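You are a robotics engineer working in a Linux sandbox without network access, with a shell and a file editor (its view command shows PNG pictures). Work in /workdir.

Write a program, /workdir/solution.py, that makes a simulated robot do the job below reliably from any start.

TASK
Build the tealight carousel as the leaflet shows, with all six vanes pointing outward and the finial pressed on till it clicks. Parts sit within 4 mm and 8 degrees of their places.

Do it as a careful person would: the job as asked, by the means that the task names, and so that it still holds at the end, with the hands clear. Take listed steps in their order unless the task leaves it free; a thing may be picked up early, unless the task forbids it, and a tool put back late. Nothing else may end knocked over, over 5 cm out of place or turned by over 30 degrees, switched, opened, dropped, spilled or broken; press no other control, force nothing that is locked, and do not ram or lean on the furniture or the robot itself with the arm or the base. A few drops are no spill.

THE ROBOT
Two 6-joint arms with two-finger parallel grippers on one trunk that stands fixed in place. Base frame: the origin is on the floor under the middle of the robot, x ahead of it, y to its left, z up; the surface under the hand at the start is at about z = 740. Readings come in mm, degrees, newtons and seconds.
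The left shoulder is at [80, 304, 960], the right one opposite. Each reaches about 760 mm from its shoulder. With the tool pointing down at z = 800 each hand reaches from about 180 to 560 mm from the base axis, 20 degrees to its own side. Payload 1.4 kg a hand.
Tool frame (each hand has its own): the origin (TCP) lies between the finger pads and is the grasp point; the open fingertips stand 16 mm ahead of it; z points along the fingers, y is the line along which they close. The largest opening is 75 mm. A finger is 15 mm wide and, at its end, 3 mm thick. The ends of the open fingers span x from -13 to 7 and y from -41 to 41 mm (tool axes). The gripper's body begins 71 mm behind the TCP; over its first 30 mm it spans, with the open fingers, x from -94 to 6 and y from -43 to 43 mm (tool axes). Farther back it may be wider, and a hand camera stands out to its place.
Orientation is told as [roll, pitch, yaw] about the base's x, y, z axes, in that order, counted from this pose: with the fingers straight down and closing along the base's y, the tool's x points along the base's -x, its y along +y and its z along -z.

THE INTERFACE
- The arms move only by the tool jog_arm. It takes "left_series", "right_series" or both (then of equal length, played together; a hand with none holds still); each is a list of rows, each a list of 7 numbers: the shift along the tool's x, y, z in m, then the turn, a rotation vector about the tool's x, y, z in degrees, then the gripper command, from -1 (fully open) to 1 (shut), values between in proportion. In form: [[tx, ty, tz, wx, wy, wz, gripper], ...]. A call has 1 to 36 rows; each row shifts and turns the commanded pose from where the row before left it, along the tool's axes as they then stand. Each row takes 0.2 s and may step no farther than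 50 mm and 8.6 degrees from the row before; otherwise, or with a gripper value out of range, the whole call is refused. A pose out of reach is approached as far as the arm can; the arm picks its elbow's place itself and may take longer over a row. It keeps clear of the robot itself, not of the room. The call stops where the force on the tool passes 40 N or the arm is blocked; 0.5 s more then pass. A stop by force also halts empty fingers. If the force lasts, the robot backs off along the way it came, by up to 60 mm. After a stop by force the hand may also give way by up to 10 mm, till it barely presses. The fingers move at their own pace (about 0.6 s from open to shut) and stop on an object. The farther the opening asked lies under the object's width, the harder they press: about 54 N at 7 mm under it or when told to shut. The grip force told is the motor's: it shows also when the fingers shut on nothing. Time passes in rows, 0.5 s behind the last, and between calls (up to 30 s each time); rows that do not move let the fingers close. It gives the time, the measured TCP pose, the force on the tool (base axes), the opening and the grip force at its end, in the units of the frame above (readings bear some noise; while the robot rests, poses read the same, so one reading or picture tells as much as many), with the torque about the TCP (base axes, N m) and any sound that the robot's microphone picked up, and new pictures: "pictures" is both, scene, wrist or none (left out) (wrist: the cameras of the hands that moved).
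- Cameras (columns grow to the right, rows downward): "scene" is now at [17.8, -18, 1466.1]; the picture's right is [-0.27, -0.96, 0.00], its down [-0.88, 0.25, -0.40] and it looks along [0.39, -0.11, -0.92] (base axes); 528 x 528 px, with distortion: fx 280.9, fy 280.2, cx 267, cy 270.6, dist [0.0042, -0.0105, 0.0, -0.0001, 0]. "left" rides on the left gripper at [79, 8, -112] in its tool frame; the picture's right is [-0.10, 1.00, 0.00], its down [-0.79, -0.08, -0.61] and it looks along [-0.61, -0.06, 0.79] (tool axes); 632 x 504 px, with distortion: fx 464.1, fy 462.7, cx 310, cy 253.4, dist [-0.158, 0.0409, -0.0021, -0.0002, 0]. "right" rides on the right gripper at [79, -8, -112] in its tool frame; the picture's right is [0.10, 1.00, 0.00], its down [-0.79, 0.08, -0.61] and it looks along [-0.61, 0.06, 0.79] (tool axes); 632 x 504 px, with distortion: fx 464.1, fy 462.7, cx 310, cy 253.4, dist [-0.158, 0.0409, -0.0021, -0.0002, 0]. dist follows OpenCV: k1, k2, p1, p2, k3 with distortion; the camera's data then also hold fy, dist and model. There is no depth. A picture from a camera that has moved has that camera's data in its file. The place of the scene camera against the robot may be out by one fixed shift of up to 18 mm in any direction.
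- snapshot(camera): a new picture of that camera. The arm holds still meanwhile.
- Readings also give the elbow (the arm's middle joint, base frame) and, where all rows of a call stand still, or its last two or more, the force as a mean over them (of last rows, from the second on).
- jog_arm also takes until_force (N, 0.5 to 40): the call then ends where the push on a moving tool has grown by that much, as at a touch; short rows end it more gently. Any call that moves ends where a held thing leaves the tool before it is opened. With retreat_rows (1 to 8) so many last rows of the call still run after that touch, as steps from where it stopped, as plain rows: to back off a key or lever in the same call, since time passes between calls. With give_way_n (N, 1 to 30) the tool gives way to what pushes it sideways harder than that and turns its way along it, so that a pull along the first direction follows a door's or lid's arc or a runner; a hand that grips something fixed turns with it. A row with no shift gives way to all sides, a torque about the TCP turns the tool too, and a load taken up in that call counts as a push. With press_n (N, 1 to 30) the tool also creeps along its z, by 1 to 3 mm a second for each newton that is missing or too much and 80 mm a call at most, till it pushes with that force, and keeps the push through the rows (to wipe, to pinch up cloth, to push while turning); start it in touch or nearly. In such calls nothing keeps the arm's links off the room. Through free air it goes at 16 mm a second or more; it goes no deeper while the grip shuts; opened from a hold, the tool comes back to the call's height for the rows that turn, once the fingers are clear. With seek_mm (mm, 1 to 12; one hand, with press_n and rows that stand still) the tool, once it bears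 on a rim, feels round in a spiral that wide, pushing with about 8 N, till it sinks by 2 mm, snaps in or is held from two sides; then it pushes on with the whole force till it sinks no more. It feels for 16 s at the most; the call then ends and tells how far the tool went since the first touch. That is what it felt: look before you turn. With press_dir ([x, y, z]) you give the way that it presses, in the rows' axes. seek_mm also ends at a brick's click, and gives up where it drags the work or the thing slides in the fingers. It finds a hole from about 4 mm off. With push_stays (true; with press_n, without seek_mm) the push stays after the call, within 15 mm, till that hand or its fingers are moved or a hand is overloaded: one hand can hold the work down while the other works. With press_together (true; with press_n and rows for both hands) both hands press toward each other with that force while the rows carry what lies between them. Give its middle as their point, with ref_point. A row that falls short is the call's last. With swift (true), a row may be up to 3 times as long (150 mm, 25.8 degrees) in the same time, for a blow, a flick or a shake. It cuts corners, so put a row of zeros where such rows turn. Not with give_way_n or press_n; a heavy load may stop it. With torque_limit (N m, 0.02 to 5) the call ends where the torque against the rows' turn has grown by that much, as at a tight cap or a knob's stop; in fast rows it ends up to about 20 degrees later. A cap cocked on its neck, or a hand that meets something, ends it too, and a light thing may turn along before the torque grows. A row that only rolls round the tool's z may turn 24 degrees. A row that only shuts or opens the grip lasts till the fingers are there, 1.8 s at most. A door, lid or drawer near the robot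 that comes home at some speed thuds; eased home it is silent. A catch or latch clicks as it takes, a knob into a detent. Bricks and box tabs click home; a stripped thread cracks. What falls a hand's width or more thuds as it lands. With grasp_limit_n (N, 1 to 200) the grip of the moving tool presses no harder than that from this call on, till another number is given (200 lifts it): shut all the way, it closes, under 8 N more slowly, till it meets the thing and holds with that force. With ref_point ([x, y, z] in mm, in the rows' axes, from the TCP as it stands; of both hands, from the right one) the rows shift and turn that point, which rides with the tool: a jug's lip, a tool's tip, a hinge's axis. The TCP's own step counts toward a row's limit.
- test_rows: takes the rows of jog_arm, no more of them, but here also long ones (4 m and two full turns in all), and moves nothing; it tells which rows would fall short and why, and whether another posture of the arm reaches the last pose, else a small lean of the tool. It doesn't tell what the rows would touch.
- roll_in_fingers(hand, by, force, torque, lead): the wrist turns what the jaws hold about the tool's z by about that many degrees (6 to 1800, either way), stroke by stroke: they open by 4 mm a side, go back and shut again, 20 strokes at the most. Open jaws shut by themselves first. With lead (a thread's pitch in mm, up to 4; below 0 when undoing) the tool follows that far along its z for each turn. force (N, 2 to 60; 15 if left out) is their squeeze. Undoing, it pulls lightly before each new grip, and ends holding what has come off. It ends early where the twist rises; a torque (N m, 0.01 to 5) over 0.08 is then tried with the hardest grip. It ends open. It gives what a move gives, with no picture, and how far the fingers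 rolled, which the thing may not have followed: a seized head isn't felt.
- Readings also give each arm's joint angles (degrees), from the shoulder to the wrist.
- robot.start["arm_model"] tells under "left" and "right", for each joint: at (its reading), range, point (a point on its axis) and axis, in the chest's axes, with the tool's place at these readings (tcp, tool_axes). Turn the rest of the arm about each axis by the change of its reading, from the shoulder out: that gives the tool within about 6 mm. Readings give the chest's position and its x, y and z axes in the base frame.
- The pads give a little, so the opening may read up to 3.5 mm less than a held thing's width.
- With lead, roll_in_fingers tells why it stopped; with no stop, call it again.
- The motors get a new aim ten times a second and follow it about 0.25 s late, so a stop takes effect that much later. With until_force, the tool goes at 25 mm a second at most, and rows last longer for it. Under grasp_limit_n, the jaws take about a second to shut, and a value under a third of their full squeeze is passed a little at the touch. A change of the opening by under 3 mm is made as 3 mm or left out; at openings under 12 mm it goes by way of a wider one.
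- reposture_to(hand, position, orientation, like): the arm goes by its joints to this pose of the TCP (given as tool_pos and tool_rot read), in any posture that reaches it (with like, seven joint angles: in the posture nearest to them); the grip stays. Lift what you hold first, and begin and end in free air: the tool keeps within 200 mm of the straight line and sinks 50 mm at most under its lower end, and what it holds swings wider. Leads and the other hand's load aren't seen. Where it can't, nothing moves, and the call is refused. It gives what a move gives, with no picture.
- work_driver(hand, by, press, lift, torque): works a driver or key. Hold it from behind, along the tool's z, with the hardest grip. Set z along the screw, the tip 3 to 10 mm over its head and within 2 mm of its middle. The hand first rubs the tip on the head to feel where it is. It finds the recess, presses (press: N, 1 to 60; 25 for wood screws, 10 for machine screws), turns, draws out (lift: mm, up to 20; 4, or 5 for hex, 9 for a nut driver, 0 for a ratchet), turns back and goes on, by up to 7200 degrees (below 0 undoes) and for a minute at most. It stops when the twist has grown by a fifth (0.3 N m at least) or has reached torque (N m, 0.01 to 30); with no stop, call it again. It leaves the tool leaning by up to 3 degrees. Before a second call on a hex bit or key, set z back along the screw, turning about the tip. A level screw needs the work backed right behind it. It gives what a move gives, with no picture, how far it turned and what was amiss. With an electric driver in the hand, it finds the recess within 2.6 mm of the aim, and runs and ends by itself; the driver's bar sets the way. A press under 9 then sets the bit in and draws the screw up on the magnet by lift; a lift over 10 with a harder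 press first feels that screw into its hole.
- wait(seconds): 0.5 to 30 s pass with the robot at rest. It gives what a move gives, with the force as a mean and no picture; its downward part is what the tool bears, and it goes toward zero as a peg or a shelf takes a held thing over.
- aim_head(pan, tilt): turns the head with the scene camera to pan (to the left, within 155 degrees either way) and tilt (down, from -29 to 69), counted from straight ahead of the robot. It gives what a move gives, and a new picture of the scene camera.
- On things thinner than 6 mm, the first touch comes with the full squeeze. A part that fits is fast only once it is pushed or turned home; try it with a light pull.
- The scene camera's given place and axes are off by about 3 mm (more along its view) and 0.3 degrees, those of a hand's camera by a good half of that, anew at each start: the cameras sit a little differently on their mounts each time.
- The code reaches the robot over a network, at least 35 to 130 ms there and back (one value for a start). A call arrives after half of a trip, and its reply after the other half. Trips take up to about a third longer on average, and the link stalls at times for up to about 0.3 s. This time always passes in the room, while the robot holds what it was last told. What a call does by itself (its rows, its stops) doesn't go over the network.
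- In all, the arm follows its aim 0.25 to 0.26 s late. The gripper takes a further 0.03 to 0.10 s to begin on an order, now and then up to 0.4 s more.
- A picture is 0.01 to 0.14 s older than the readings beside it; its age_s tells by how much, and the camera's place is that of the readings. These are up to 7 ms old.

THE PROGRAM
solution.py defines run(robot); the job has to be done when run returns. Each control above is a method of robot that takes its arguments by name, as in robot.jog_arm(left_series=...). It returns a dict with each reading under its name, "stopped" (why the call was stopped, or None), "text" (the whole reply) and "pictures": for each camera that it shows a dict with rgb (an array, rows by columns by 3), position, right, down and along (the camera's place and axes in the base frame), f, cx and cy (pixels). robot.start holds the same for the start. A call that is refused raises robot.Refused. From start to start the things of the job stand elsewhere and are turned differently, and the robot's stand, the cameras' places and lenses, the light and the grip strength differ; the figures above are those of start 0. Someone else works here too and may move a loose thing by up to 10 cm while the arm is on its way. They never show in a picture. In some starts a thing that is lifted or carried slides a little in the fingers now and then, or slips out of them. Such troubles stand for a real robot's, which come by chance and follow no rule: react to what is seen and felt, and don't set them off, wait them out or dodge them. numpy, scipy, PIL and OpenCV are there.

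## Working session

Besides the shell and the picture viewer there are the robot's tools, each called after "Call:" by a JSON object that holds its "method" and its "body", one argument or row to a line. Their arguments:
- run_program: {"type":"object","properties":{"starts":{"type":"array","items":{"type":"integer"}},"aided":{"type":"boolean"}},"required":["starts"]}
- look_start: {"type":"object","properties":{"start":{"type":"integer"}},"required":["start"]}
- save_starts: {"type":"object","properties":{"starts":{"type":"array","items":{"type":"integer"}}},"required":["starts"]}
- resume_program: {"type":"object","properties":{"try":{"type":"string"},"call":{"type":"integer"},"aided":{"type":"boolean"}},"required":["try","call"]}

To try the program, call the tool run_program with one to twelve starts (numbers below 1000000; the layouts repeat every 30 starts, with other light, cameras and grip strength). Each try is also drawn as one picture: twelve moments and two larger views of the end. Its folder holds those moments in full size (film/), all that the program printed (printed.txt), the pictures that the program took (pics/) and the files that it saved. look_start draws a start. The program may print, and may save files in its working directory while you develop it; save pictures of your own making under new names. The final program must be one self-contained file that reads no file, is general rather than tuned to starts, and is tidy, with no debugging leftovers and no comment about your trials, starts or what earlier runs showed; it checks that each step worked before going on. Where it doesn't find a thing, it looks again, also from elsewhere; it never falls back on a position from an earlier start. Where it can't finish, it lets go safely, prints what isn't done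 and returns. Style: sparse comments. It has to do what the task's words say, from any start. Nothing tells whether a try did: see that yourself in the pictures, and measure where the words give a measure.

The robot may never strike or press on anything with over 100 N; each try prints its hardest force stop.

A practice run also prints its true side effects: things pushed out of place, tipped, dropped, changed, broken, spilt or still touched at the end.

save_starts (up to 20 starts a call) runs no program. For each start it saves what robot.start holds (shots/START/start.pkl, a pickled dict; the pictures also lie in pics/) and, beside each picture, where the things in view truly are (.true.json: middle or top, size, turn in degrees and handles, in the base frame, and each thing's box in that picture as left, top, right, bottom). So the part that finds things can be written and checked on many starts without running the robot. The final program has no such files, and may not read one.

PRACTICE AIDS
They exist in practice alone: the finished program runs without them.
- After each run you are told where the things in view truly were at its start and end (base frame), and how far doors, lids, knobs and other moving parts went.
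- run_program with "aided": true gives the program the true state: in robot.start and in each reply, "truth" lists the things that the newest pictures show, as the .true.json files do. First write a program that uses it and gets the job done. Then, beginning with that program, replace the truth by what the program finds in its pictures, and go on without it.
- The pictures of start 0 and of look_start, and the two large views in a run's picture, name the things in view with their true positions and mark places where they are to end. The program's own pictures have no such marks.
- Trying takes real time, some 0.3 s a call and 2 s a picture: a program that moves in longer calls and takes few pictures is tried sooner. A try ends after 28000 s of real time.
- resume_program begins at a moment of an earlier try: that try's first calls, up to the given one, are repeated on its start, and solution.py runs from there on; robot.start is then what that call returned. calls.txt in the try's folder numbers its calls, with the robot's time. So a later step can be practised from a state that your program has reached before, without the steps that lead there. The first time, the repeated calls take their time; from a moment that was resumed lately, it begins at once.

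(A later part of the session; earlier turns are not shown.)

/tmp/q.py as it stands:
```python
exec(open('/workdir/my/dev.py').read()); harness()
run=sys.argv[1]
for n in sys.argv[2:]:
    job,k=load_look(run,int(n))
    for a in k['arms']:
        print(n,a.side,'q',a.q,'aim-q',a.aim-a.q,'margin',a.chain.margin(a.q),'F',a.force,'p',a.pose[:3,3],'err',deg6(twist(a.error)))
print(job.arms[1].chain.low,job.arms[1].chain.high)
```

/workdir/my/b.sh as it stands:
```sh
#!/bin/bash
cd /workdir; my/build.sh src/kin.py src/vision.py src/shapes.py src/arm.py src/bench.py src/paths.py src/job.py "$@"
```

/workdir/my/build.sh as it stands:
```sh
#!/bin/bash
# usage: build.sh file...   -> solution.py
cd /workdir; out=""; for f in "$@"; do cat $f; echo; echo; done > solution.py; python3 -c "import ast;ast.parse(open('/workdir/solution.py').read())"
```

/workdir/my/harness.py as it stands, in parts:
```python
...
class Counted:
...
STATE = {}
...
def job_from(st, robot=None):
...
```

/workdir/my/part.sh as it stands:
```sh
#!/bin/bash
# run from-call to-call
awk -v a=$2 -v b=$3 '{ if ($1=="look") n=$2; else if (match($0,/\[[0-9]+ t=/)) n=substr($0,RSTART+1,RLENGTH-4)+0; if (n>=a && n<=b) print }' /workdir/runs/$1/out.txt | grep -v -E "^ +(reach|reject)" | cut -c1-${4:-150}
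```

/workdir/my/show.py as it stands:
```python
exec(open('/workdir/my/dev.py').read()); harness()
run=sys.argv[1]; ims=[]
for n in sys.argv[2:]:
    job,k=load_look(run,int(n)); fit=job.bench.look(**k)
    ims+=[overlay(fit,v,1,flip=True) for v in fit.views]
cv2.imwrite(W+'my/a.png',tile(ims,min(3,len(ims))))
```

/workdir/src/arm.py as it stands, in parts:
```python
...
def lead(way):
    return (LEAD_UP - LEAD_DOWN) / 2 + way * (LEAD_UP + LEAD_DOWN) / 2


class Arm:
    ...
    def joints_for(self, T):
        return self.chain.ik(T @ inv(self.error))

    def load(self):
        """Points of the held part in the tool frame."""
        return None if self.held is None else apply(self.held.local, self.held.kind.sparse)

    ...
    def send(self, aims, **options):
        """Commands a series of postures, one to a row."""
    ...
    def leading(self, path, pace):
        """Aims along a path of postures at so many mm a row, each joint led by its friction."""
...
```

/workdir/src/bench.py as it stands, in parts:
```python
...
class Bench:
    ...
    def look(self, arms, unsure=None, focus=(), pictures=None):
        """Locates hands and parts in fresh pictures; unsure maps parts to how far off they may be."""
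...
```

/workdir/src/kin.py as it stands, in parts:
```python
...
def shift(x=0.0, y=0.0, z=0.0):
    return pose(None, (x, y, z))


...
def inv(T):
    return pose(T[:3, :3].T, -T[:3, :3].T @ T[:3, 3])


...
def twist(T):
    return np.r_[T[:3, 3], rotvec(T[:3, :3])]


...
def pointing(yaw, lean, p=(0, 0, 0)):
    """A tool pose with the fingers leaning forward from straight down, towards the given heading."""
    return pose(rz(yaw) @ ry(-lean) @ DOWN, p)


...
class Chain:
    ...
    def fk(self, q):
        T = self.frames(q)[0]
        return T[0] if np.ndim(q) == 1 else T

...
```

```bash
cd /workdir && cat >> my/harness.py <<'E'
def at_look(robot, run, n):
    job = STATE['job'] = job_from(pickle.load(open(f'/workdir/runs/{run}/look_{n}.pkl', 'rb')), Counted(robot, n))
    return job
E
cat > my/exp13.py <<'E'
def run(robot):
    job = at_look(robot, '018_start7', 390); b = job.bench; arm = job.arms[1]
    b.look([arm])
    T0 = arm.pose
    for k in range(1, 8):
        goal = arm.joints_for(shift(z=-4 * k) @ T0)
        arm.send(arm.leading([arm.q, goal], 3) + [goal + lead(np.sign(goal - arm.q))] * 2)
        print(k, (arm.pose - T0)[:3, 3], arm.aim - arm.q, arm.force, [l for l in arm.reply['text'].split('\n') if not l.startswith(('left_', 'right_', 'chest', 'head'))], arm.reply['right_joint angles'])
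    print(robot.test_rows(right_series=[[0, 0, 0.01, 0, 0, 0, 0]])['text'])
E
my/b.sh my/harness.py my/exp13.py
```

```text
(no output)
```

Call:
{"method": "resume_program", "body": {
  "try": "018_start7",
  "call": 390,
  "aided": true
}}

```text
start 7: the program ran to its end; ended at 936 s after 9 calls; force stops 0; side effects: none; picture: runs/019_start7/film.png
truly, at the start (base frame, mm): carousel base middle [460.0, -205.0, 763.0], turned -90.0 degrees; tree turntable middle [480.0, 125.0, 871.0], turned -90.0 degrees; tealight middle [320.0, -40.0, 757.0], turned -90.0 degrees; tealight middle [320.0, 32.0, 757.0], turned -90.0 degrees; tealight middle [392.0, -40.0, 757.0], turned -90.0 degrees; tealight middle [392.0, 32.0, 757.0], turned -90.0 degrees; turned post middle [325.0, 105.0, 836.0], turned -90.0 degrees; turned post middle [325.0, 165.0, 836.0], turned -90.0 degrees; top beam middle [585.0, -465.0, 765.0], turned -90.0 degrees; spoked hub middle [510.0, -10.0, 767.0], turned -80.0 degrees; fan vane middle [346.0, -385.0, 769.0], turned 0.0 degrees; fan vane middle [346.0, -465.0, 769.0], turned 0.0 degrees; fan vane middle [346.0, -545.0, 769.0], turned 0.0 degrees; fan vane middle [471.0, -385.0, 769.0], turned 0.0 degrees; fan vane middle [471.0, -465.0, 769.0], turned 0.0 degrees; fan vane middle [471.0, -545.0, 769.0], turned 0.0 degrees
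truly, at the end (base frame, mm): carousel base middle [460.0, -205.0, 763.0], turned -90.0 degrees; tree turntable middle [460.0, -206.0, 876.0], turned -150.0 degrees; tealight middle [527.0, -262.0, 779.0], turned -152.0 degrees; tealight middle [525.0, -148.0, 779.0], turned -93.0 degrees; tealight middle [394.0, -149.0, 779.0], turned -118.0 degrees; tealight middle [395.0, -262.0, 779.0], turned -126.0 degrees; turned post middle [460.0, -285.0, 841.0], turned -145.0 degrees; turned post middle [460.0, -125.0, 841.0], turned -127.0 degrees; top beam middle [460.0, -206.0, 917.0], turned -90.0 degrees; spoked hub middle [460.0, -206.0, 967.0], turned -155.0 degrees; fan vane middle [346.0, -385.0, 769.0], turned 0.0 degrees; fan vane middle [519.0, -248.0, 965.0], turned -35.0 degrees; fan vane middle [346.0, -545.0, 769.0], turned 0.0 degrees; fan vane middle [471.0, -385.0, 769.0], turned 0.0 degrees; fan vane middle [471.0, -465.0, 769.0], turned 0.0 degrees; fan vane middle [471.0, -545.0, 769.0], turned 0.0 degrees
1 [ 0.62 -0.51 -5.51] [-0.06  0.81  0.45 -0.19  0.49  0.67] [ 0.7 -0.1  1.9] ['time: 922.1', "right joints allow a turn about the tool's z of: [150.0, -100.0]"] [-23.6, 2.7, 0.0, 147.0, 7.8, 78.5, -21.5]
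2 [-0.2   0.1  -9.09] [-0.36  0.92  0.51 -0.61 -0.58 -0.78] [1.4 0.3 2.2] ['time: 923.7', "right joints allow a turn about the tool's z of: [150.0, -100.0]"] [-23.6, 3.5, 0.0, 147.4, 6.9, 78.3, -21.7]
3 [ -0.12   1.1  -13.6 ] [ 0.18  0.83  0.46 -0.51  0.65  0.83] [-1.  -0.9  2.7] ['time: 925.6', "right joints allow a turn about the tool's z of: [150.0, -100.0]"] [-23.3, 4.4, 0.0, 147.8, 5.5, 78.4, -21.5]
4 [  0.2   -0.1  -14.09] [-0.35  1.51  0.88 -1.56 -0.58 -0.78] [0.1 0.1 2.3] ['time: 927.6', "right joints allow a turn about the tool's z of: [150.0, -100.0]"] [-23.6, 4.6, 0.0, 147.8, 5.2, 78.3, -21.6]
5 [  0.72   1.31 -16.  ] [-0.05  2.    1.09 -2.23  0.26 -0.03] [-2.3 -0.7  1.6] ['time: 929.9', "right joints allow a turn about the tool's z of: [150.0, -100.0]"] [-23.1, 5.1, 0.0, 147.9, 4.7, 78.8, -20.7]
6 [  0.13   0.62 -15.99] [-0.57  2.96  1.41 -3.6  -0.91 -1.6 ] [-0.5  0.8  2.9] ['time: 932.7', "right joints allow a turn about the tool's z of: [150.0, -100.0]"] [-23.4, 5.1, 0.0, 147.9, 4.8, 78.6, -20.8]
7 [ -0.18   1.62 -16.08] [-0.8   3.93  1.74 -5.07 -1.03 -1.7 ] [-0.4 -0.8  1.4] ['time: 936.1', "right joints allow a turn about the tool's z of: [150.0, -100.0]"] [-23.2, 5.1, 0.0, 147.9, 4.9, 78.7, -20.8]
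every row is in reach
```

```bash
cd /workdir && cat > my/exp13.py <<'E'
def run(robot):
    job = at_look(robot, '018_start7', 390); b = job.bench; arm = job.arms[1]
    def row(a, b):
        s = twist(inv(a) @ b); return [*map(float, s[:3] / 1000), *map(float, np.degrees(s[3:])), 0.0]
    now = arm.chain.fk(arm.aim); k = 0
    for y in (-385, -304, -150):
      for lean, x in ((0, 250), (0, 270), (15, 280), (25, 290), (25, 305), (35, 310), (45, 320)):
        poses = [now, pointing(0, lean, (x + 60, y, 860))] + [pointing(0, lean, (x, y, z)) for z in np.arange(860, 755, -3)]
        t = robot.test_rows(right_series=[row(a, b) for a, b in zip(poses, poses[1:])])['text']
        print(y, lean, x, t[:260 if k < 4 else 100].replace('\n', ' | ')); k += 1
E
my/b.sh my/harness.py my/exp13.py
```

```text
(no output)
```

Call:
{"method": "resume_program", "body": {
  "try": "018_start7",
  "call": 390,
  "aided": true
}}

```text
start 7: the program ran to its end; ended at 921 s after 21 calls; force stops 0; side effects: none; picture: runs/020_start7/film.png
truly, at the start (base frame, mm): carousel base middle [460.0, -205.0, 763.0], turned -90.0 degrees; tree turntable middle [480.0, 125.0, 871.0], turned -90.0 degrees; tealight middle [320.0, -40.0, 757.0], turned -90.0 degrees; tealight middle [320.0, 32.0, 757.0], turned -90.0 degrees; tealight middle [392.0, -40.0, 757.0], turned -90.0 degrees; tealight middle [392.0, 32.0, 757.0], turned -90.0 degrees; turned post middle [325.0, 105.0, 836.0], turned -90.0 degrees; turned post middle [325.0, 165.0, 836.0], turned -90.0 degrees; top beam middle [585.0, -465.0, 765.0], turned -90.0 degrees; spoked hub middle [510.0, -10.0, 767.0], turned -80.0 degrees; fan vane middle [346.0, -385.0, 769.0], turned 0.0 degrees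; fan vane middle [346.0, -465.0, 769.0], turned 0.0 degrees; fan vane middle [346.0, -545.0, 769.0], turned 0.0 degrees; fan vane middle [471.0, -385.0, 769.0], turned 0.0 degrees; fan vane middle [471.0, -465.0, 769.0], turned 0.0 degrees; fan vane middle [471.0, -545.0, 769.0], turned 0.0 degrees
truly, at the end (base frame, mm): carousel base middle [460.0, -205.0, 763.0], turned -90.0 degrees; tree turntable middle [460.0, -206.0, 876.0], turned -150.0 degrees; tealight middle [527.0, -262.0, 779.0], turned -152.0 degrees; tealight middle [525.0, -148.0, 779.0], turned -93.0 degrees; tealight middle [394.0, -149.0, 779.0], turned -118.0 degrees; tealight middle [395.0, -262.0, 779.0], turned -126.0 degrees; turned post middle [460.0, -285.0, 841.0], turned -145.0 degrees; turned post middle [460.0, -125.0, 841.0], turned -127.0 degrees; top beam middle [460.0, -206.0, 917.0], turned -90.0 degrees; spoked hub middle [460.0, -206.0, 967.0], turned -155.0 degrees; fan vane middle [346.0, -385.0, 769.0], turned 0.0 degrees; fan vane middle [519.0, -248.0, 965.0], turned -35.0 degrees; fan vane middle [346.0, -545.0, 769.0], turned 0.0 degrees; fan vane middle [471.0, -385.0, 769.0], turned 0.0 degrees; fan vane middle [471.0, -465.0, 769.0], turned 0.0 degrees; fan vane middle [471.0, -545.0, 769.0], turned 0.0 degrees
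-385 0 250 every row is in reach
-385 0 270 every row is in reach
-385 15 280 right hand would fall short: row 31, 32, 33, 34, 35, 36 (row 31: the arm would meet the robot's body; short by 6.0 mm and 0.0 degrees; no clear posture reaches the last pose from here; it does with the tool turned by [-10.0, 11.0, -3.0] degrees about the base 
-385 25 290 right hand would fall short: row 23, 24, 25, 26, 27, 28, 29, 30, 31, 32, 33, 34, 35, 36 (row 23: the arm would meet the robot's body; short by 4.0 mm and 0.0 degrees; no clear posture reaches the last pose from here; it does with the tool turned by [0.0, 15.0,
-385 25 305 right hand would fall short: row 26, 27, 28, 29, 30, 31, 32, 33, 34, 35, 36 (row 26: the arm would m
-385 35 310 right hand would fall short: row 17, 18, 19, 20, 21, 22, 23, 24, 25, 26, 27, 28, 29, 30, 31, 32, 33,
-385 45 320 right hand would fall short: row 8, 9, 10, 11, 12, 13, 14, 15, 16, 17, 18, 19, 20, 21, 22, 23, 24, 2
-304 0 250 every row is in reach
-304 0 270 every row is in reach
-304 15 280 right hand would fall short: row 31, 32, 33, 34, 35, 36 (row 31: the arm would meet the robot's body
-304 25 290 right hand would fall short: row 23, 24, 25, 26, 27, 28, 29, 30, 31, 32, 33, 34, 35, 36 (row 23: the
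-304 25 305 right hand would fall short: row 26, 27, 28, 29, 30, 31, 32, 33, 34, 35, 36 (row 26: the arm would m
-304 35 310 right hand would fall short: row 17, 18, 19, 20, 21, 22, 23, 24, 25, 26, 27, 28, 29, 30, 31, 32, 33,
-304 45 320 right hand would fall short: row 8, 9, 10, 11, 12, 13, 14, 15, 16, 17, 18, 19, 20, 21, 22, 23, 24, 2
-150 0 250 right hand would fall short: row 1, 2, 3, 4, 5, 6, 7, 8, 9, 10, 11, 12, 13, 14, 15, 16, 17, 18, 19, 
-150 0 270 right hand would fall short: row 1, 2, 3, 4, 5, 6, 7, 8, 9, 10, 11, 12, 13, 14, 15, 16, 17, 18, 19, 
-150 15 280 right hand would fall short: row 1, 2, 3, 4, 5, 6, 7, 8, 9, 10, 11, 31, 32, 33, 34, 35, 36 (row 1: t
-150 25 290 right hand would fall short: row 1, 23, 24, 25, 26, 27, 28, 29, 30, 31, 32, 33, 34, 35, 36 (row 1: t
-150 25 305 right hand would fall short: row 1, 2, 26, 27, 28, 29, 30, 31, 32, 33, 34, 35, 36 (row 1: the arm wo
-150 35 310 right hand would fall short: row 1, 17, 18, 19, 20, 21, 22, 23, 24, 25, 26, 27, 28, 29, 30, 31, 32, 
-150 45 320 right hand would fall short: row 8, 9, 10, 11, 12, 13, 14, 15, 16, 17, 18, 19, 20, 21, 22, 23, 24, 2
```

```bash
cd /workdir && my/part.sh 018_start50 14 100 260 | grep -v -E "^ +(sink|tap|seen)" | head -50
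```

```text
  look 14 l 792/897 d=1.8mm,0.4° tealight7:0.38/58 0.6s
    survey left 5.0 [] [] 
STEP tealights 14 real 54 cpu 17
 GRASP tealight right 10.0 13.32 [14 t=38]
  look 17 r 1015/1357 d=18.6mm,2.8° post3:0.45/216 tealight5:0.52/126 post15:0.22/85 2.0s
  look 19 r 700/868 d=3.6mm,0.8° 0.9s
  look 24 r 549/720 d=1.2mm,0.2° 0.3s
  text 25 right hand out of reach, approached as far as the arm can: row 18 (row 18: the arm would meet the robot's body; short by 3.0 mm and 0.0 degrees)
 TROUBLE the right arm was stopped: out of reach [25 t=77]
 GRASP tealight right 10.0 55.3 [26 t=80]
  look 29 r 751/862 d=12.0mm,2.8° tealight4:0.58/78 1.4s
  look 31 r 539/672 d=1.2mm,0.1° 0.9s
  look 36 r 452/587 d=0.4mm,0.4° tealight4:0.54/56 tealight6:0.57/72 0.7s
  look 41 r 387/521 d=0.8mm,0.3° 0.7s
  look 43 r 416/547 d=0.4mm,0.2° tealight4:0.59/75 0.3s
    opening 36.7 
  look 46 r 694/787 d=1.7mm,0.5° held 0.77/143 [-0.2 -0.3  0.4 -0.4  0.4  0.1] tealight6:0.53/55 0.4s
  look 50 r 391/398 d=10.9mm,0.7° l 1006/1208 d=8.1mm,0.8° held 0.63/208 [-0.7  0.   1.4  0.2 -0.2 -0.1] 3.5s
    hover off [ 1.92 10.94 40.17] tilt [-0.8  -0.78] yaw -49.9 2 
  look 55 r 345/361 d=0.3mm,0.2° l 902/1114 d=0.2mm,0.1° held 0.68/214 [-0.1  0.   0.3  0.  -0.1 -0. ] 1.6s
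  look 58 r 280/312 d=0.7mm,0.1° l 921/1118 d=0.2mm,0.1° held 0.86/137 [-0.1 -0.  -0.2  0.  -1.1 -0. ] 0.5s
  look 61 r 283/308 d=0.2mm,0.0° l 907/1104 d=0.1mm,0.1° held 0.86/132 [-0.   0.   0.   0.  -0.2 -0. ] 0.5s
    sunk off [-0.4  -0.34  0.49] tilt [-0.03  0.02] yaw -50.2 
  look 65 r 528/573 d=0.5mm,0.2° l 1043/1216 d=0.2mm,0.1° 0.5s
 END off [-0.58 -0.65  0.34] tilt [0.54 0.11] yaw -50.0 (np.float64(0.9090909090909091), np.int64(176)) [65 t=187]
 GRASP tealight right 10.0 17.2 [65 t=187]
  look 70 r 908/1025 d=10.5mm,2.2° 1.4s
  look 72 r 631/767 d=1.9mm,0.2° 0.3s
  look 77 r 397/530 d=0.9mm,0.2° 0.3s
  text 81 right hand out of reach, approached as far as the arm can: row 18 (row 18: the arm would meet the robot's body; short by 3.0 mm and 0.0 degrees)
 TROUBLE the right arm was stopped: out of reach [81 t=246]
 GRASP tealight right 10.0 15.7 [81 t=246]
  look 84 r 691/832 d=1.7mm,0.3° 0.7s
  look 86 r 438/570 d=0.9mm,0.2° 0.3s
  text 87 right hand out of reach, approached as far as the arm can: row 15 (row 15: the arm would meet the robot's body; short by 3.0 mm and 0.0 degrees)
 TROUBLE the right arm was stopped: out of reach [87 t=257]
 GRASP tealight right 10.0 15.7 [88 t=261]
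  look 91 r 879/1011 d=1.2mm,0.4° 0.3s
  look 93 r 573/699 d=0.5mm,0.3° 0.3s
  look 97 r 383/519 d=0.3mm,0.2° 0.6s
    opening 36.0 
  look 100 r 507/627 d=0.9mm,0.3° held 0.77/132 [ 1.9 -0.1 -2.5  0.1  0.2  0.2] 0.4s
```

```bash
cd /workdir && my/part.sh 018_start4 53 100 170 | head -50;  my/part.sh 018_start4 272 361 170 | head -90
```

```text
  look 53 r 366/584 d=2.3mm,0.3° tealight4:0.00/145 1.0s
      found tealight [335.  89.] [  0.72 137.     0.62   0.57   0.92]
 TROUBLE the tealight is not where it was [53 t=127]
 GRASP tealight right 20.0 48.66 [54 t=131]
  look 57 r 1142/1330 d=1.5mm,0.5° 1.0s
  look 59 r 889/1034 d=0.7mm,0.1° 0.8s
  look 61 r 694/842 d=0.8mm,0.4° 0.3s
    opening 36.8 
  look 64 r 845/982 d=0.6mm,0.3° held 0.59/135 [ 0.7  0.1 -0.4 -0.5  3.2  0.1] post14:0.52/60 tealight16:0.59/135 0.9s
  look 69 r 916/976 d=5.1mm,0.3° l 1232/1369 d=1.3mm,0.2° held 0.58/207 [ 0.5 -0.4 -0.9 -0.2 -2.7  1.9] tealight16:0.58/207 4.3s
    hover off [-0.57 -3.72 34.99] tilt [2.03 1.79] yaw -18.4 2 
  look 72 r 811/884 d=2.0mm,0.1° l 1206/1334 d=0.2mm,0.1° held 0.68/213 [ 0.2 -0.1 -0.1  0.  -0.4  0. ] 2.0s
    tap [-0.04 -0.27 -2.46] [1.3 0.2 0.6] 
  look 75 r 785/852 d=0.5mm,0.1° l 1182/1329 d=0.1mm,0.0° held 0.76/142 [-0.3  0.  -0.2  0.   0.4 -0. ] 0.6s
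    seen 6.2 off [ 0.41 -0.01  3.41] tilt [-0.24 -0.41] yaw -20.0 [0. 0. 0.] 
    sink [1.31 0.31 3.31] [-3.8 -2.1  0.3] 
  look 78 r 807/865 d=0.3mm,0.0° l 1181/1320 d=0.1mm,0.0° held 0.79/145 [-0.1 -0.   0.   0.   0.1 -0. ] 0.5s
    sunk off [ 1.15 -0.1   3.36] tilt [-0.49 -0.37] yaw -20.1 
 TROUBLE the tealight doesn't go home [78 t=184]
  look 82 r 858/938 d=0.6mm,0.1° l 1220/1355 d=0.1mm,0.0° held 0.61/203 [ 0.2  0.   0.2 -0.1  0.   0. ] 1.8s
    hover off [ 0.88  0.08 28.74] tilt [-0.12 -0.06] yaw -20.1 2 
  look 86 r 837/927 d=0.2mm,0.1° l 1166/1301 d=0.1mm,0.1° held 0.62/207 [ 0.1 -0.   0.  -0.1 -0.5  0.1] 1.8s
    tap [ 0.41  0.57 -3.25] [ 1.2  0.5 -0.3] 
  look 89 r 785/849 d=0.4mm,0.1° l 1144/1293 d=0.0mm,0.0° held 0.75/140 [-0.3 -0.  -0.1  0.   0.3 -0. ] 0.7s
    seen 6.2 off [0.48 0.58 3.18] tilt [-0.28 -0.15] yaw -19.9 [0. 0. 0.] 
    sink [1.04 0.76 3.09] [-6.6 -3.  -0.5] 
  look 92 r 778/837 d=0.1mm,0.1° l 1134/1288 d=0.1mm,0.1° held 0.79/149 [ 0.  -0.  -0.   0.   0.1 -0. ] 0.5s
    sunk off [1.07 0.97 3.12] tilt [-0.5  -0.26] yaw -19.9 
  look 96 r 1030/1115 d=0.4mm,0.1° l 1206/1360 d=0.1mm,0.0° 0.7s
 END off [0.93 0.37 0.26] tilt [-0.29 -0.02] yaw -19.6 (np.float64(0.8081395348837209), np.int64(172)) [96 t=213]
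 GRASP tealight right 20.0 49.63 [96 t=213]
  look 100 r 1307/1502 d=3.1mm,0.4° 1.5s
  look 272 r 1163/1247 d=0.2mm,0.2° l 1861/2064 d=0.1mm,0.0° 0.9s
 END off [-0.34  0.28  0.02] tilt [-0.02  0.2 ] yaw -28.3 (np.float64(0.9360730593607306), np.int64(438)) [272 t=628]
STEP beam 272 real 532 cpu 115
 GRASP beam right 10.0 -89.37 [272 t=628]
  look 276 r 488/524 d=7.0mm,4.5° 0.4s
  look 278 r 419/455 d=5.4mm,0.4° 0.4s
  look 283 r 193/285 d=4.7mm,0.5° vane8:0.00/40 vane12:0.59/70 0.2s
  look 288 r 369/451 d=7.0mm,1.7° vane11:0.49/94 0.8s
  look 293 r 301/391 d=5.4mm,0.6° vane11:0.49/92 0.4s
 TROUBLE the hand doesn't get to the beam [293 t=710]
 GRASP beam right 17.96 91.82 [294 t=714]
  look 298 r 436/545 d=4.7mm,5.4° 0.6s
  look 300 r 404/505 d=0.8mm,0.4° 0.3s
  look 303 r 358/433 d=1.1mm,0.1° 0.2s
    opening 26.6 
  look 306 r 271/342 d=0.4mm,0.1° held 0.74/175 [ 0.1 -0.3 -0.2 -0.8 -0.1  0. ] 0.3s
  look 310 r 210/255 d=8.1mm,1.6° l 290/342 d=0.5mm,0.6° held 0.80/378 [-0.   0.1  0.1  0.2  0.   0. ] 0.7s
    hover off [ -1.94  12.15 103.77] tilt [ 0.97 -1.75] yaw -179.0 2 
  look 314 r 294/346 d=0.3mm,0.2° l 279/331 d=0.1mm,0.1° held 0.78/377 [-0.2  0.1  0.   0.1 -0.  -0. ] 0.5s
    tap [ 1.6  -0.26 -5.02] [ 1.3  0.8 -0.6] 
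  look 317 r 319/378 d=0.1mm,0.0° l 268/316 d=0.2mm,0.1° held 0.77/387 [-0.   0.   0.1  0.1  0.  -0. ] 0.4s
    seen 84 off [ 1.55 -0.21 79.14] tilt [0.2  0.13] yaw 179.8 [ 1.35 -0.22  0.  ] 
    sink [ 1.09 -0.11 69.54] [1.9 1.  0.4] 
    sink [ 1.49 -0.   61.41] [2.3 0.6 1.1] 
    sink [ 1.17 -0.23 53.14] [ 0.5  0.4 -0.3] 
    sink [ 1.61 -0.19 45.19] [2.5 1.4 0.8] 
  look 323 r 425/524 d=0.3mm,0.1° l 248/281 d=0.2mm,0.0° held 0.75/390 [-0.  0. -0.  0. -0. -0.] tealight15:0.17/29 0.5s
    seen 38.5 off [ 1.73 -0.36 45.16] tilt [-0.11 -0.05] yaw 179.7 [ 1.16 -0.14  0.  ] 
    sink [ 1.67  0.12 37.49] [ 3.5  1.7 -0.5] 
    sink [ 1.77  0.44 34.06] [1.9 0.7 0.1] 
  look 327 r 456/558 d=0.6mm,0.1° l 226/253 d=0.2mm,0.0° held 0.75/383 [ 0.  0. -0. -0. -0.  0.] tealight15:0.28/32 0.5s
    seen 38.5 off [ 1.87 -0.31 34.02] tilt [-0.08 -0.02] yaw 179.8 [1.19 0.35 0.  ] 
    sink [ 0.69  0.28 27.25] [ 1.7  2.  -1.3] 
    sink [ 0.91  0.28 20.75] [1.5 1.4 0.3] 
  look 331 r 496/613 d=0.6mm,0.0° l 210/232 d=0.1mm,0.1° held 0.72/335 [-0.1 -0.   0.   0.   0.2 -0. ] tealight15:0.32/38 1.5s
    seen 14 off [ 1.2  -0.36 20.76] tilt [-0.07 -0.08] yaw 179.8 [-0.23  0.42  0.  ] 
  look 336 r 423/553 d=0.4mm,0.1° l 214/246 d=0.2mm,0.0° held 0.53/298 [0. 0. 0. 0. 0. 0.] beam2:0.53/298 tealight15:0.34/38 1.4s
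    tap [2.11 1.85 8.96] [3.1 1.8 9.6] 
  look 339 r 439/563 d=0.5mm,0.2° l 222/251 d=0.1mm,0.0° held 0.53/302 [0. 0. 0. 0. 0. 0.] beam2:0.53/302 tealight15:0.35/31 1.6s
    seen 14 off [ 1.95  1.85 23.41] tilt [-1.7 -0.6] yaw 179.9 [-0.11  0.33  0.  ] 
    tap [0.37 1.71 8.76] [ 3.   2.4 10.4] 
  look 342 r 418/555 d=0.1mm,0.0° l 217/245 d=0.0mm,0.0° held 0.52/328 [0. 0. 0. 0. 0. 0.] beam2:0.52/328 turntable12:0.59/152 tealight15:0.26/34 1.3s
    seen 14 off [ 0.39  1.98 22.73] tilt [-1.38 -0.67] yaw -179.7 [0.07 0.45 0.  ] 
    tap [0.87 1.26 6.95] [1.3 2.7 8.2] 
  look 345 r 418/550 d=0.1mm,0.0° l 219/244 d=0.2mm,0.0° held 0.56/261 [  1.2  -0.6   0.7  -1.7 -11.8   0.1] beam2:0.56/261 turntable12:0.59/150 tealight15:0.25/36 1.4s
    seen 14 off [-1.13 -0.59 27.23] tilt [-2.66 10.82] yaw 177.0 [0.09 0.49 0.  ] 
  look 350 r 445/541 d=1.4mm,0.6° l 221/249 d=0.3mm,0.0° held 0.68/265 [ 0.1 -0.7 -0.7 -4.5 -1.7  2. ] 1.5s
    tap [ 4.14 -1.46 -2.91] [0.9 0.6 8.4] 
  look 353 r 543/644 d=1.4mm,0.4° l 198/222 d=0.2mm,0.1° held 0.82/226 [ 0.9 -0.5 -0.4 -3.4 -2.   1.6] tealight15:0.42/31 1.5s
    seen 14 off [ 3.9  -1.8  10.95] tilt [-5.43  2.44] yaw -179.9 [ 0.86 -0.02  0.  ] 
    sink [ 9.51  0.23 10.41] [-3.7 -1.6  5.5] 
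  look 356 r 530/632 d=1.1mm,0.8° l 162/222 d=0.2mm,0.1° held 0.78/220 [ 0.1  0.   0.  -0.1  0.2  0.1] turntable12:0.56/88 post13:0.31/48 0.5s
    sunk off [7.84 0.54 9.68] tilt [-4.21 -0.04] yaw -179.3 
 TROUBLE the beam doesn't go home [356 t=852]
 TROUBLE its seat is out of reach [361 t=872]
 TROUBLE its seat is out of reach [361 t=872]
 TROUBLE its seat is out of reach [361 t=872]
 TROUBLE its seat is out of reach [361 t=872]
FAILED beam its seat is out of reach
```

```bash
cd /workdir && awk '/look 331 /{f=1} /look 356 /{f=0} f' runs/018_start4/out.txt | cut -c1-130; awk '/look 276 /{f=1} /look 298 /{f=0} f' runs/018_start4/out.txt | cut -c1-130; python3 my/show.py 018_start4 331 336 356
```

```text
  look 331 r 496/613 d=0.6mm,0.0° l 210/232 d=0.1mm,0.1° held 0.72/335 [-0.1 -0.   0.   0.   0.2 -0. ] tealight15:0.32/38 1.5s
    seen 14 off [ 1.2  -0.36 20.76] tilt [-0.07 -0.08] yaw 179.8 [-0.23  0.42  0.  ] 
      reach [-1.2  -0.07 -2.14]
      reach [-3.85 -1.46 -7.59]
      reach [-1.71 -0.   -4.37]
  look 336 r 423/553 d=0.4mm,0.1° l 214/246 d=0.2mm,0.0° held 0.53/298 [0. 0. 0. 0. 0. 0.] beam2:0.53/298 tealight15:0.34/38 1.4s
    tap [2.11 1.85 8.96] [3.1 1.8 9.6] 
  look 339 r 439/563 d=0.5mm,0.2° l 222/251 d=0.1mm,0.0° held 0.53/302 [0. 0. 0. 0. 0. 0.] beam2:0.53/302 tealight15:0.35/31 1.6s
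    seen 14 off [ 1.95  1.85 23.41] tilt [-1.7 -0.6] yaw 179.9 [-0.11  0.33  0.  ] 
    tap [0.37 1.71 8.76] [ 3.   2.4 10.4] 
  look 342 r 418/555 d=0.1mm,0.0° l 217/245 d=0.0mm,0.0° held 0.52/328 [0. 0. 0. 0. 0. 0.] beam2:0.52/328 turntable12:0.59/152 tea
    seen 14 off [ 0.39  1.98 22.73] tilt [-1.38 -0.67] yaw -179.7 [0.07 0.45 0.  ] 
    tap [0.87 1.26 6.95] [1.3 2.7 8.2] 
  look 345 r 418/550 d=0.1mm,0.0° l 219/244 d=0.2mm,0.0° held 0.56/261 [  1.2  -0.6   0.7  -1.7 -11.8   0.1] beam2:0.56/261 turnta
    seen 14 off [-1.13 -0.59 27.23] tilt [-2.66 10.82] yaw 177.0 [0.09 0.49 0.  ] 
      reach [-2.71 -2.01 -7.9 ]
      reach [-0.03 -0.61 -5.99]
      reach [ 0.5  -0.71 -4.44]
  look 350 r 445/541 d=1.4mm,0.6° l 221/249 d=0.3mm,0.0° held 0.68/265 [ 0.1 -0.7 -0.7 -4.5 -1.7  2. ] 1.5s
    tap [ 4.14 -1.46 -2.91] [0.9 0.6 8.4] 
  look 353 r 543/644 d=1.4mm,0.4° l 198/222 d=0.2mm,0.1° held 0.82/226 [ 0.9 -0.5 -0.4 -3.4 -2.   1.6] tealight15:0.42/31 1.5s
    seen 14 off [ 3.9  -1.8  10.95] tilt [-5.43  2.44] yaw -179.9 [ 0.86 -0.02  0.  ] 
    sink [ 9.51  0.23 10.41] [-3.7 -1.6  5.5] 
  look 276 r 488/524 d=7.0mm,4.5° 0.4s
  look 278 r 419/455 d=5.4mm,0.4° 0.4s
      reach [6.06 0.78 3.46]
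      reach [-0.15 -0.31  2.98]
      reach [ 6.36 -2.03  9.82]
      reach [ -9.67   2.37 -18.77]
  look 283 r 193/285 d=4.7mm,0.5° vane8:0.00/40 vane12:0.59/70 0.2s
      reach [-28.07   8.33 -56.99]
      reach [21.23 -4.5  15.38]
      reach [ 9.77 -3.47  3.16]
      reach [ 9.38 -0.78  3.07]
  look 288 r 369/451 d=7.0mm,1.7° vane11:0.49/94 0.8s
      reach [-2.18 -0.89  4.13]
      reach [-2.11  0.37  3.21]
      reach [-4.91  1.58 -2.47]
      reach [-2.23  0.95 -1.59]
  look 293 r 301/391 d=5.4mm,0.6° vane11:0.49/92 0.4s
 TROUBLE the hand doesn't get to the beam [293 t=710]
 GRASP beam right 17.96 91.82 [294 t=714]
```

View /workdir/my/a.png

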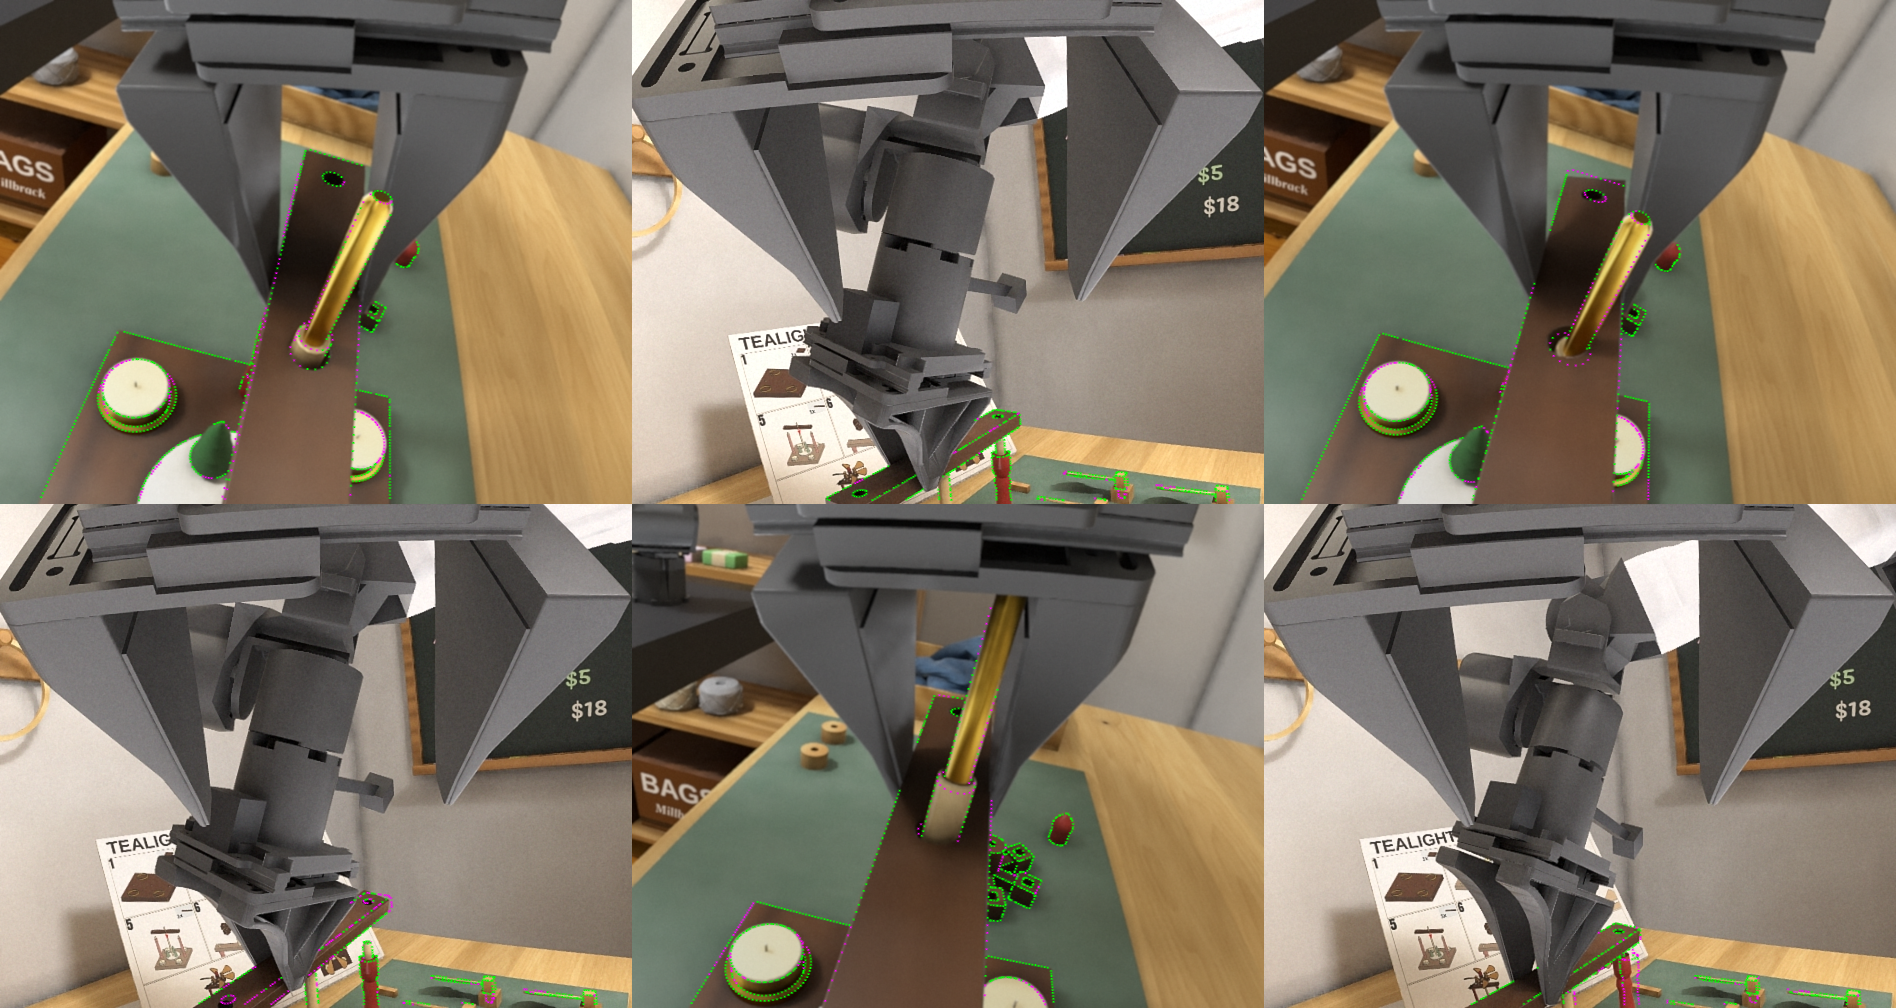

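```bash
cd /workdir && python3 /tmp/q.py 018_start4 276 278 283 288 293 298 303; python3 my/show.py 018_start4 276 283 288 293 298 303
```

```text
276 right q [-18.11  60.19  47.55  61.42  83.3   71.94] aim-q [-0.03  0.45 -1.15  0.5  -0.01 -0.01] margin 20.54513084092857 F [-2.2  1.3  0.7] p [ 589.06 -412.65  842.49] err [-5.26  5.07 -0.37  1.59 -3.2  -0.43]
278 right q [-17.86  75.54  25.56  71.14  86.33  72.88] aim-q [ 0.33 -0.39  0.34 -0.14  0.05 -0.21] margin -1.441395468543604 F [ 1.8 -1.2  0.3] p [ 596.4  -418.43  801.73] err [-0.72 -0.18 -0.78 -2.44 -1.25 -0.35]
283 right q [-17.25  81.13  16.63  72.43  86.5   72.79] aim-q [-0.02  1.14 -1.25  1.01  0.02 -0.09] margin -10.36893626254609 F [ 0.2 -1.5  1.2] p [ 604.18 -416.81  790.49] err [-0.58 -5.55 -0.4  -2.54 -1.27  0.05]
288 right q [-17.5   82.51  18.7   73.29  85.38  66.34] aim-q [ 0.09  0.63 -1.25  0.6   0.03  0.11] margin -8.301465697780952 F [ 2.4 -1.9  4.8] p [ 589.21 -413.45  768.59] err [-2.24 -1.16 -0.01 -2.07 -1.47  0.11]
293 right q [-17.84  73.51  35.82  62.55  86.29  75.34] aim-q [ 0.01 -0.12 -0.32  0.22 -0.   -0.11] margin 8.819168950774007 F [ 2.2 -1.1  0.4] p [ 592.37 -413.04  772.55] err [ 3.59 -4.84  1.11 -2.46 -0.47 -1.27]
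298 right q [ -4.85  46.83  73.6   42.37  79.61 -93.99] aim-q [ 0.04 -0.26 -0.24  0.1  -0.1   0.1 ] margin 24.013646494218108 F [ 3.7 -0.6 -0.6] p [ 586.67 -359.86  835.09] err [ 1.81  0.04 -0.51 -2.82 -0.85 -0.92]
303 right q [ -5.12  57.79  67.22  43.88  77.99 -94.78] aim-q [ 0.   -0.14 -0.28 -0.09  0.03 -0.  ] margin 23.21715572913716 F [-2.  -0.5  0.8] p [ 589.42 -354.35  772.39] err [-1.75 -3.34 -2.36  2.62  0.83 -1.29]
[-100.  -88.    2.  -88.    2. -118.] [100. 118. 175.  88. 178. 118.]
```

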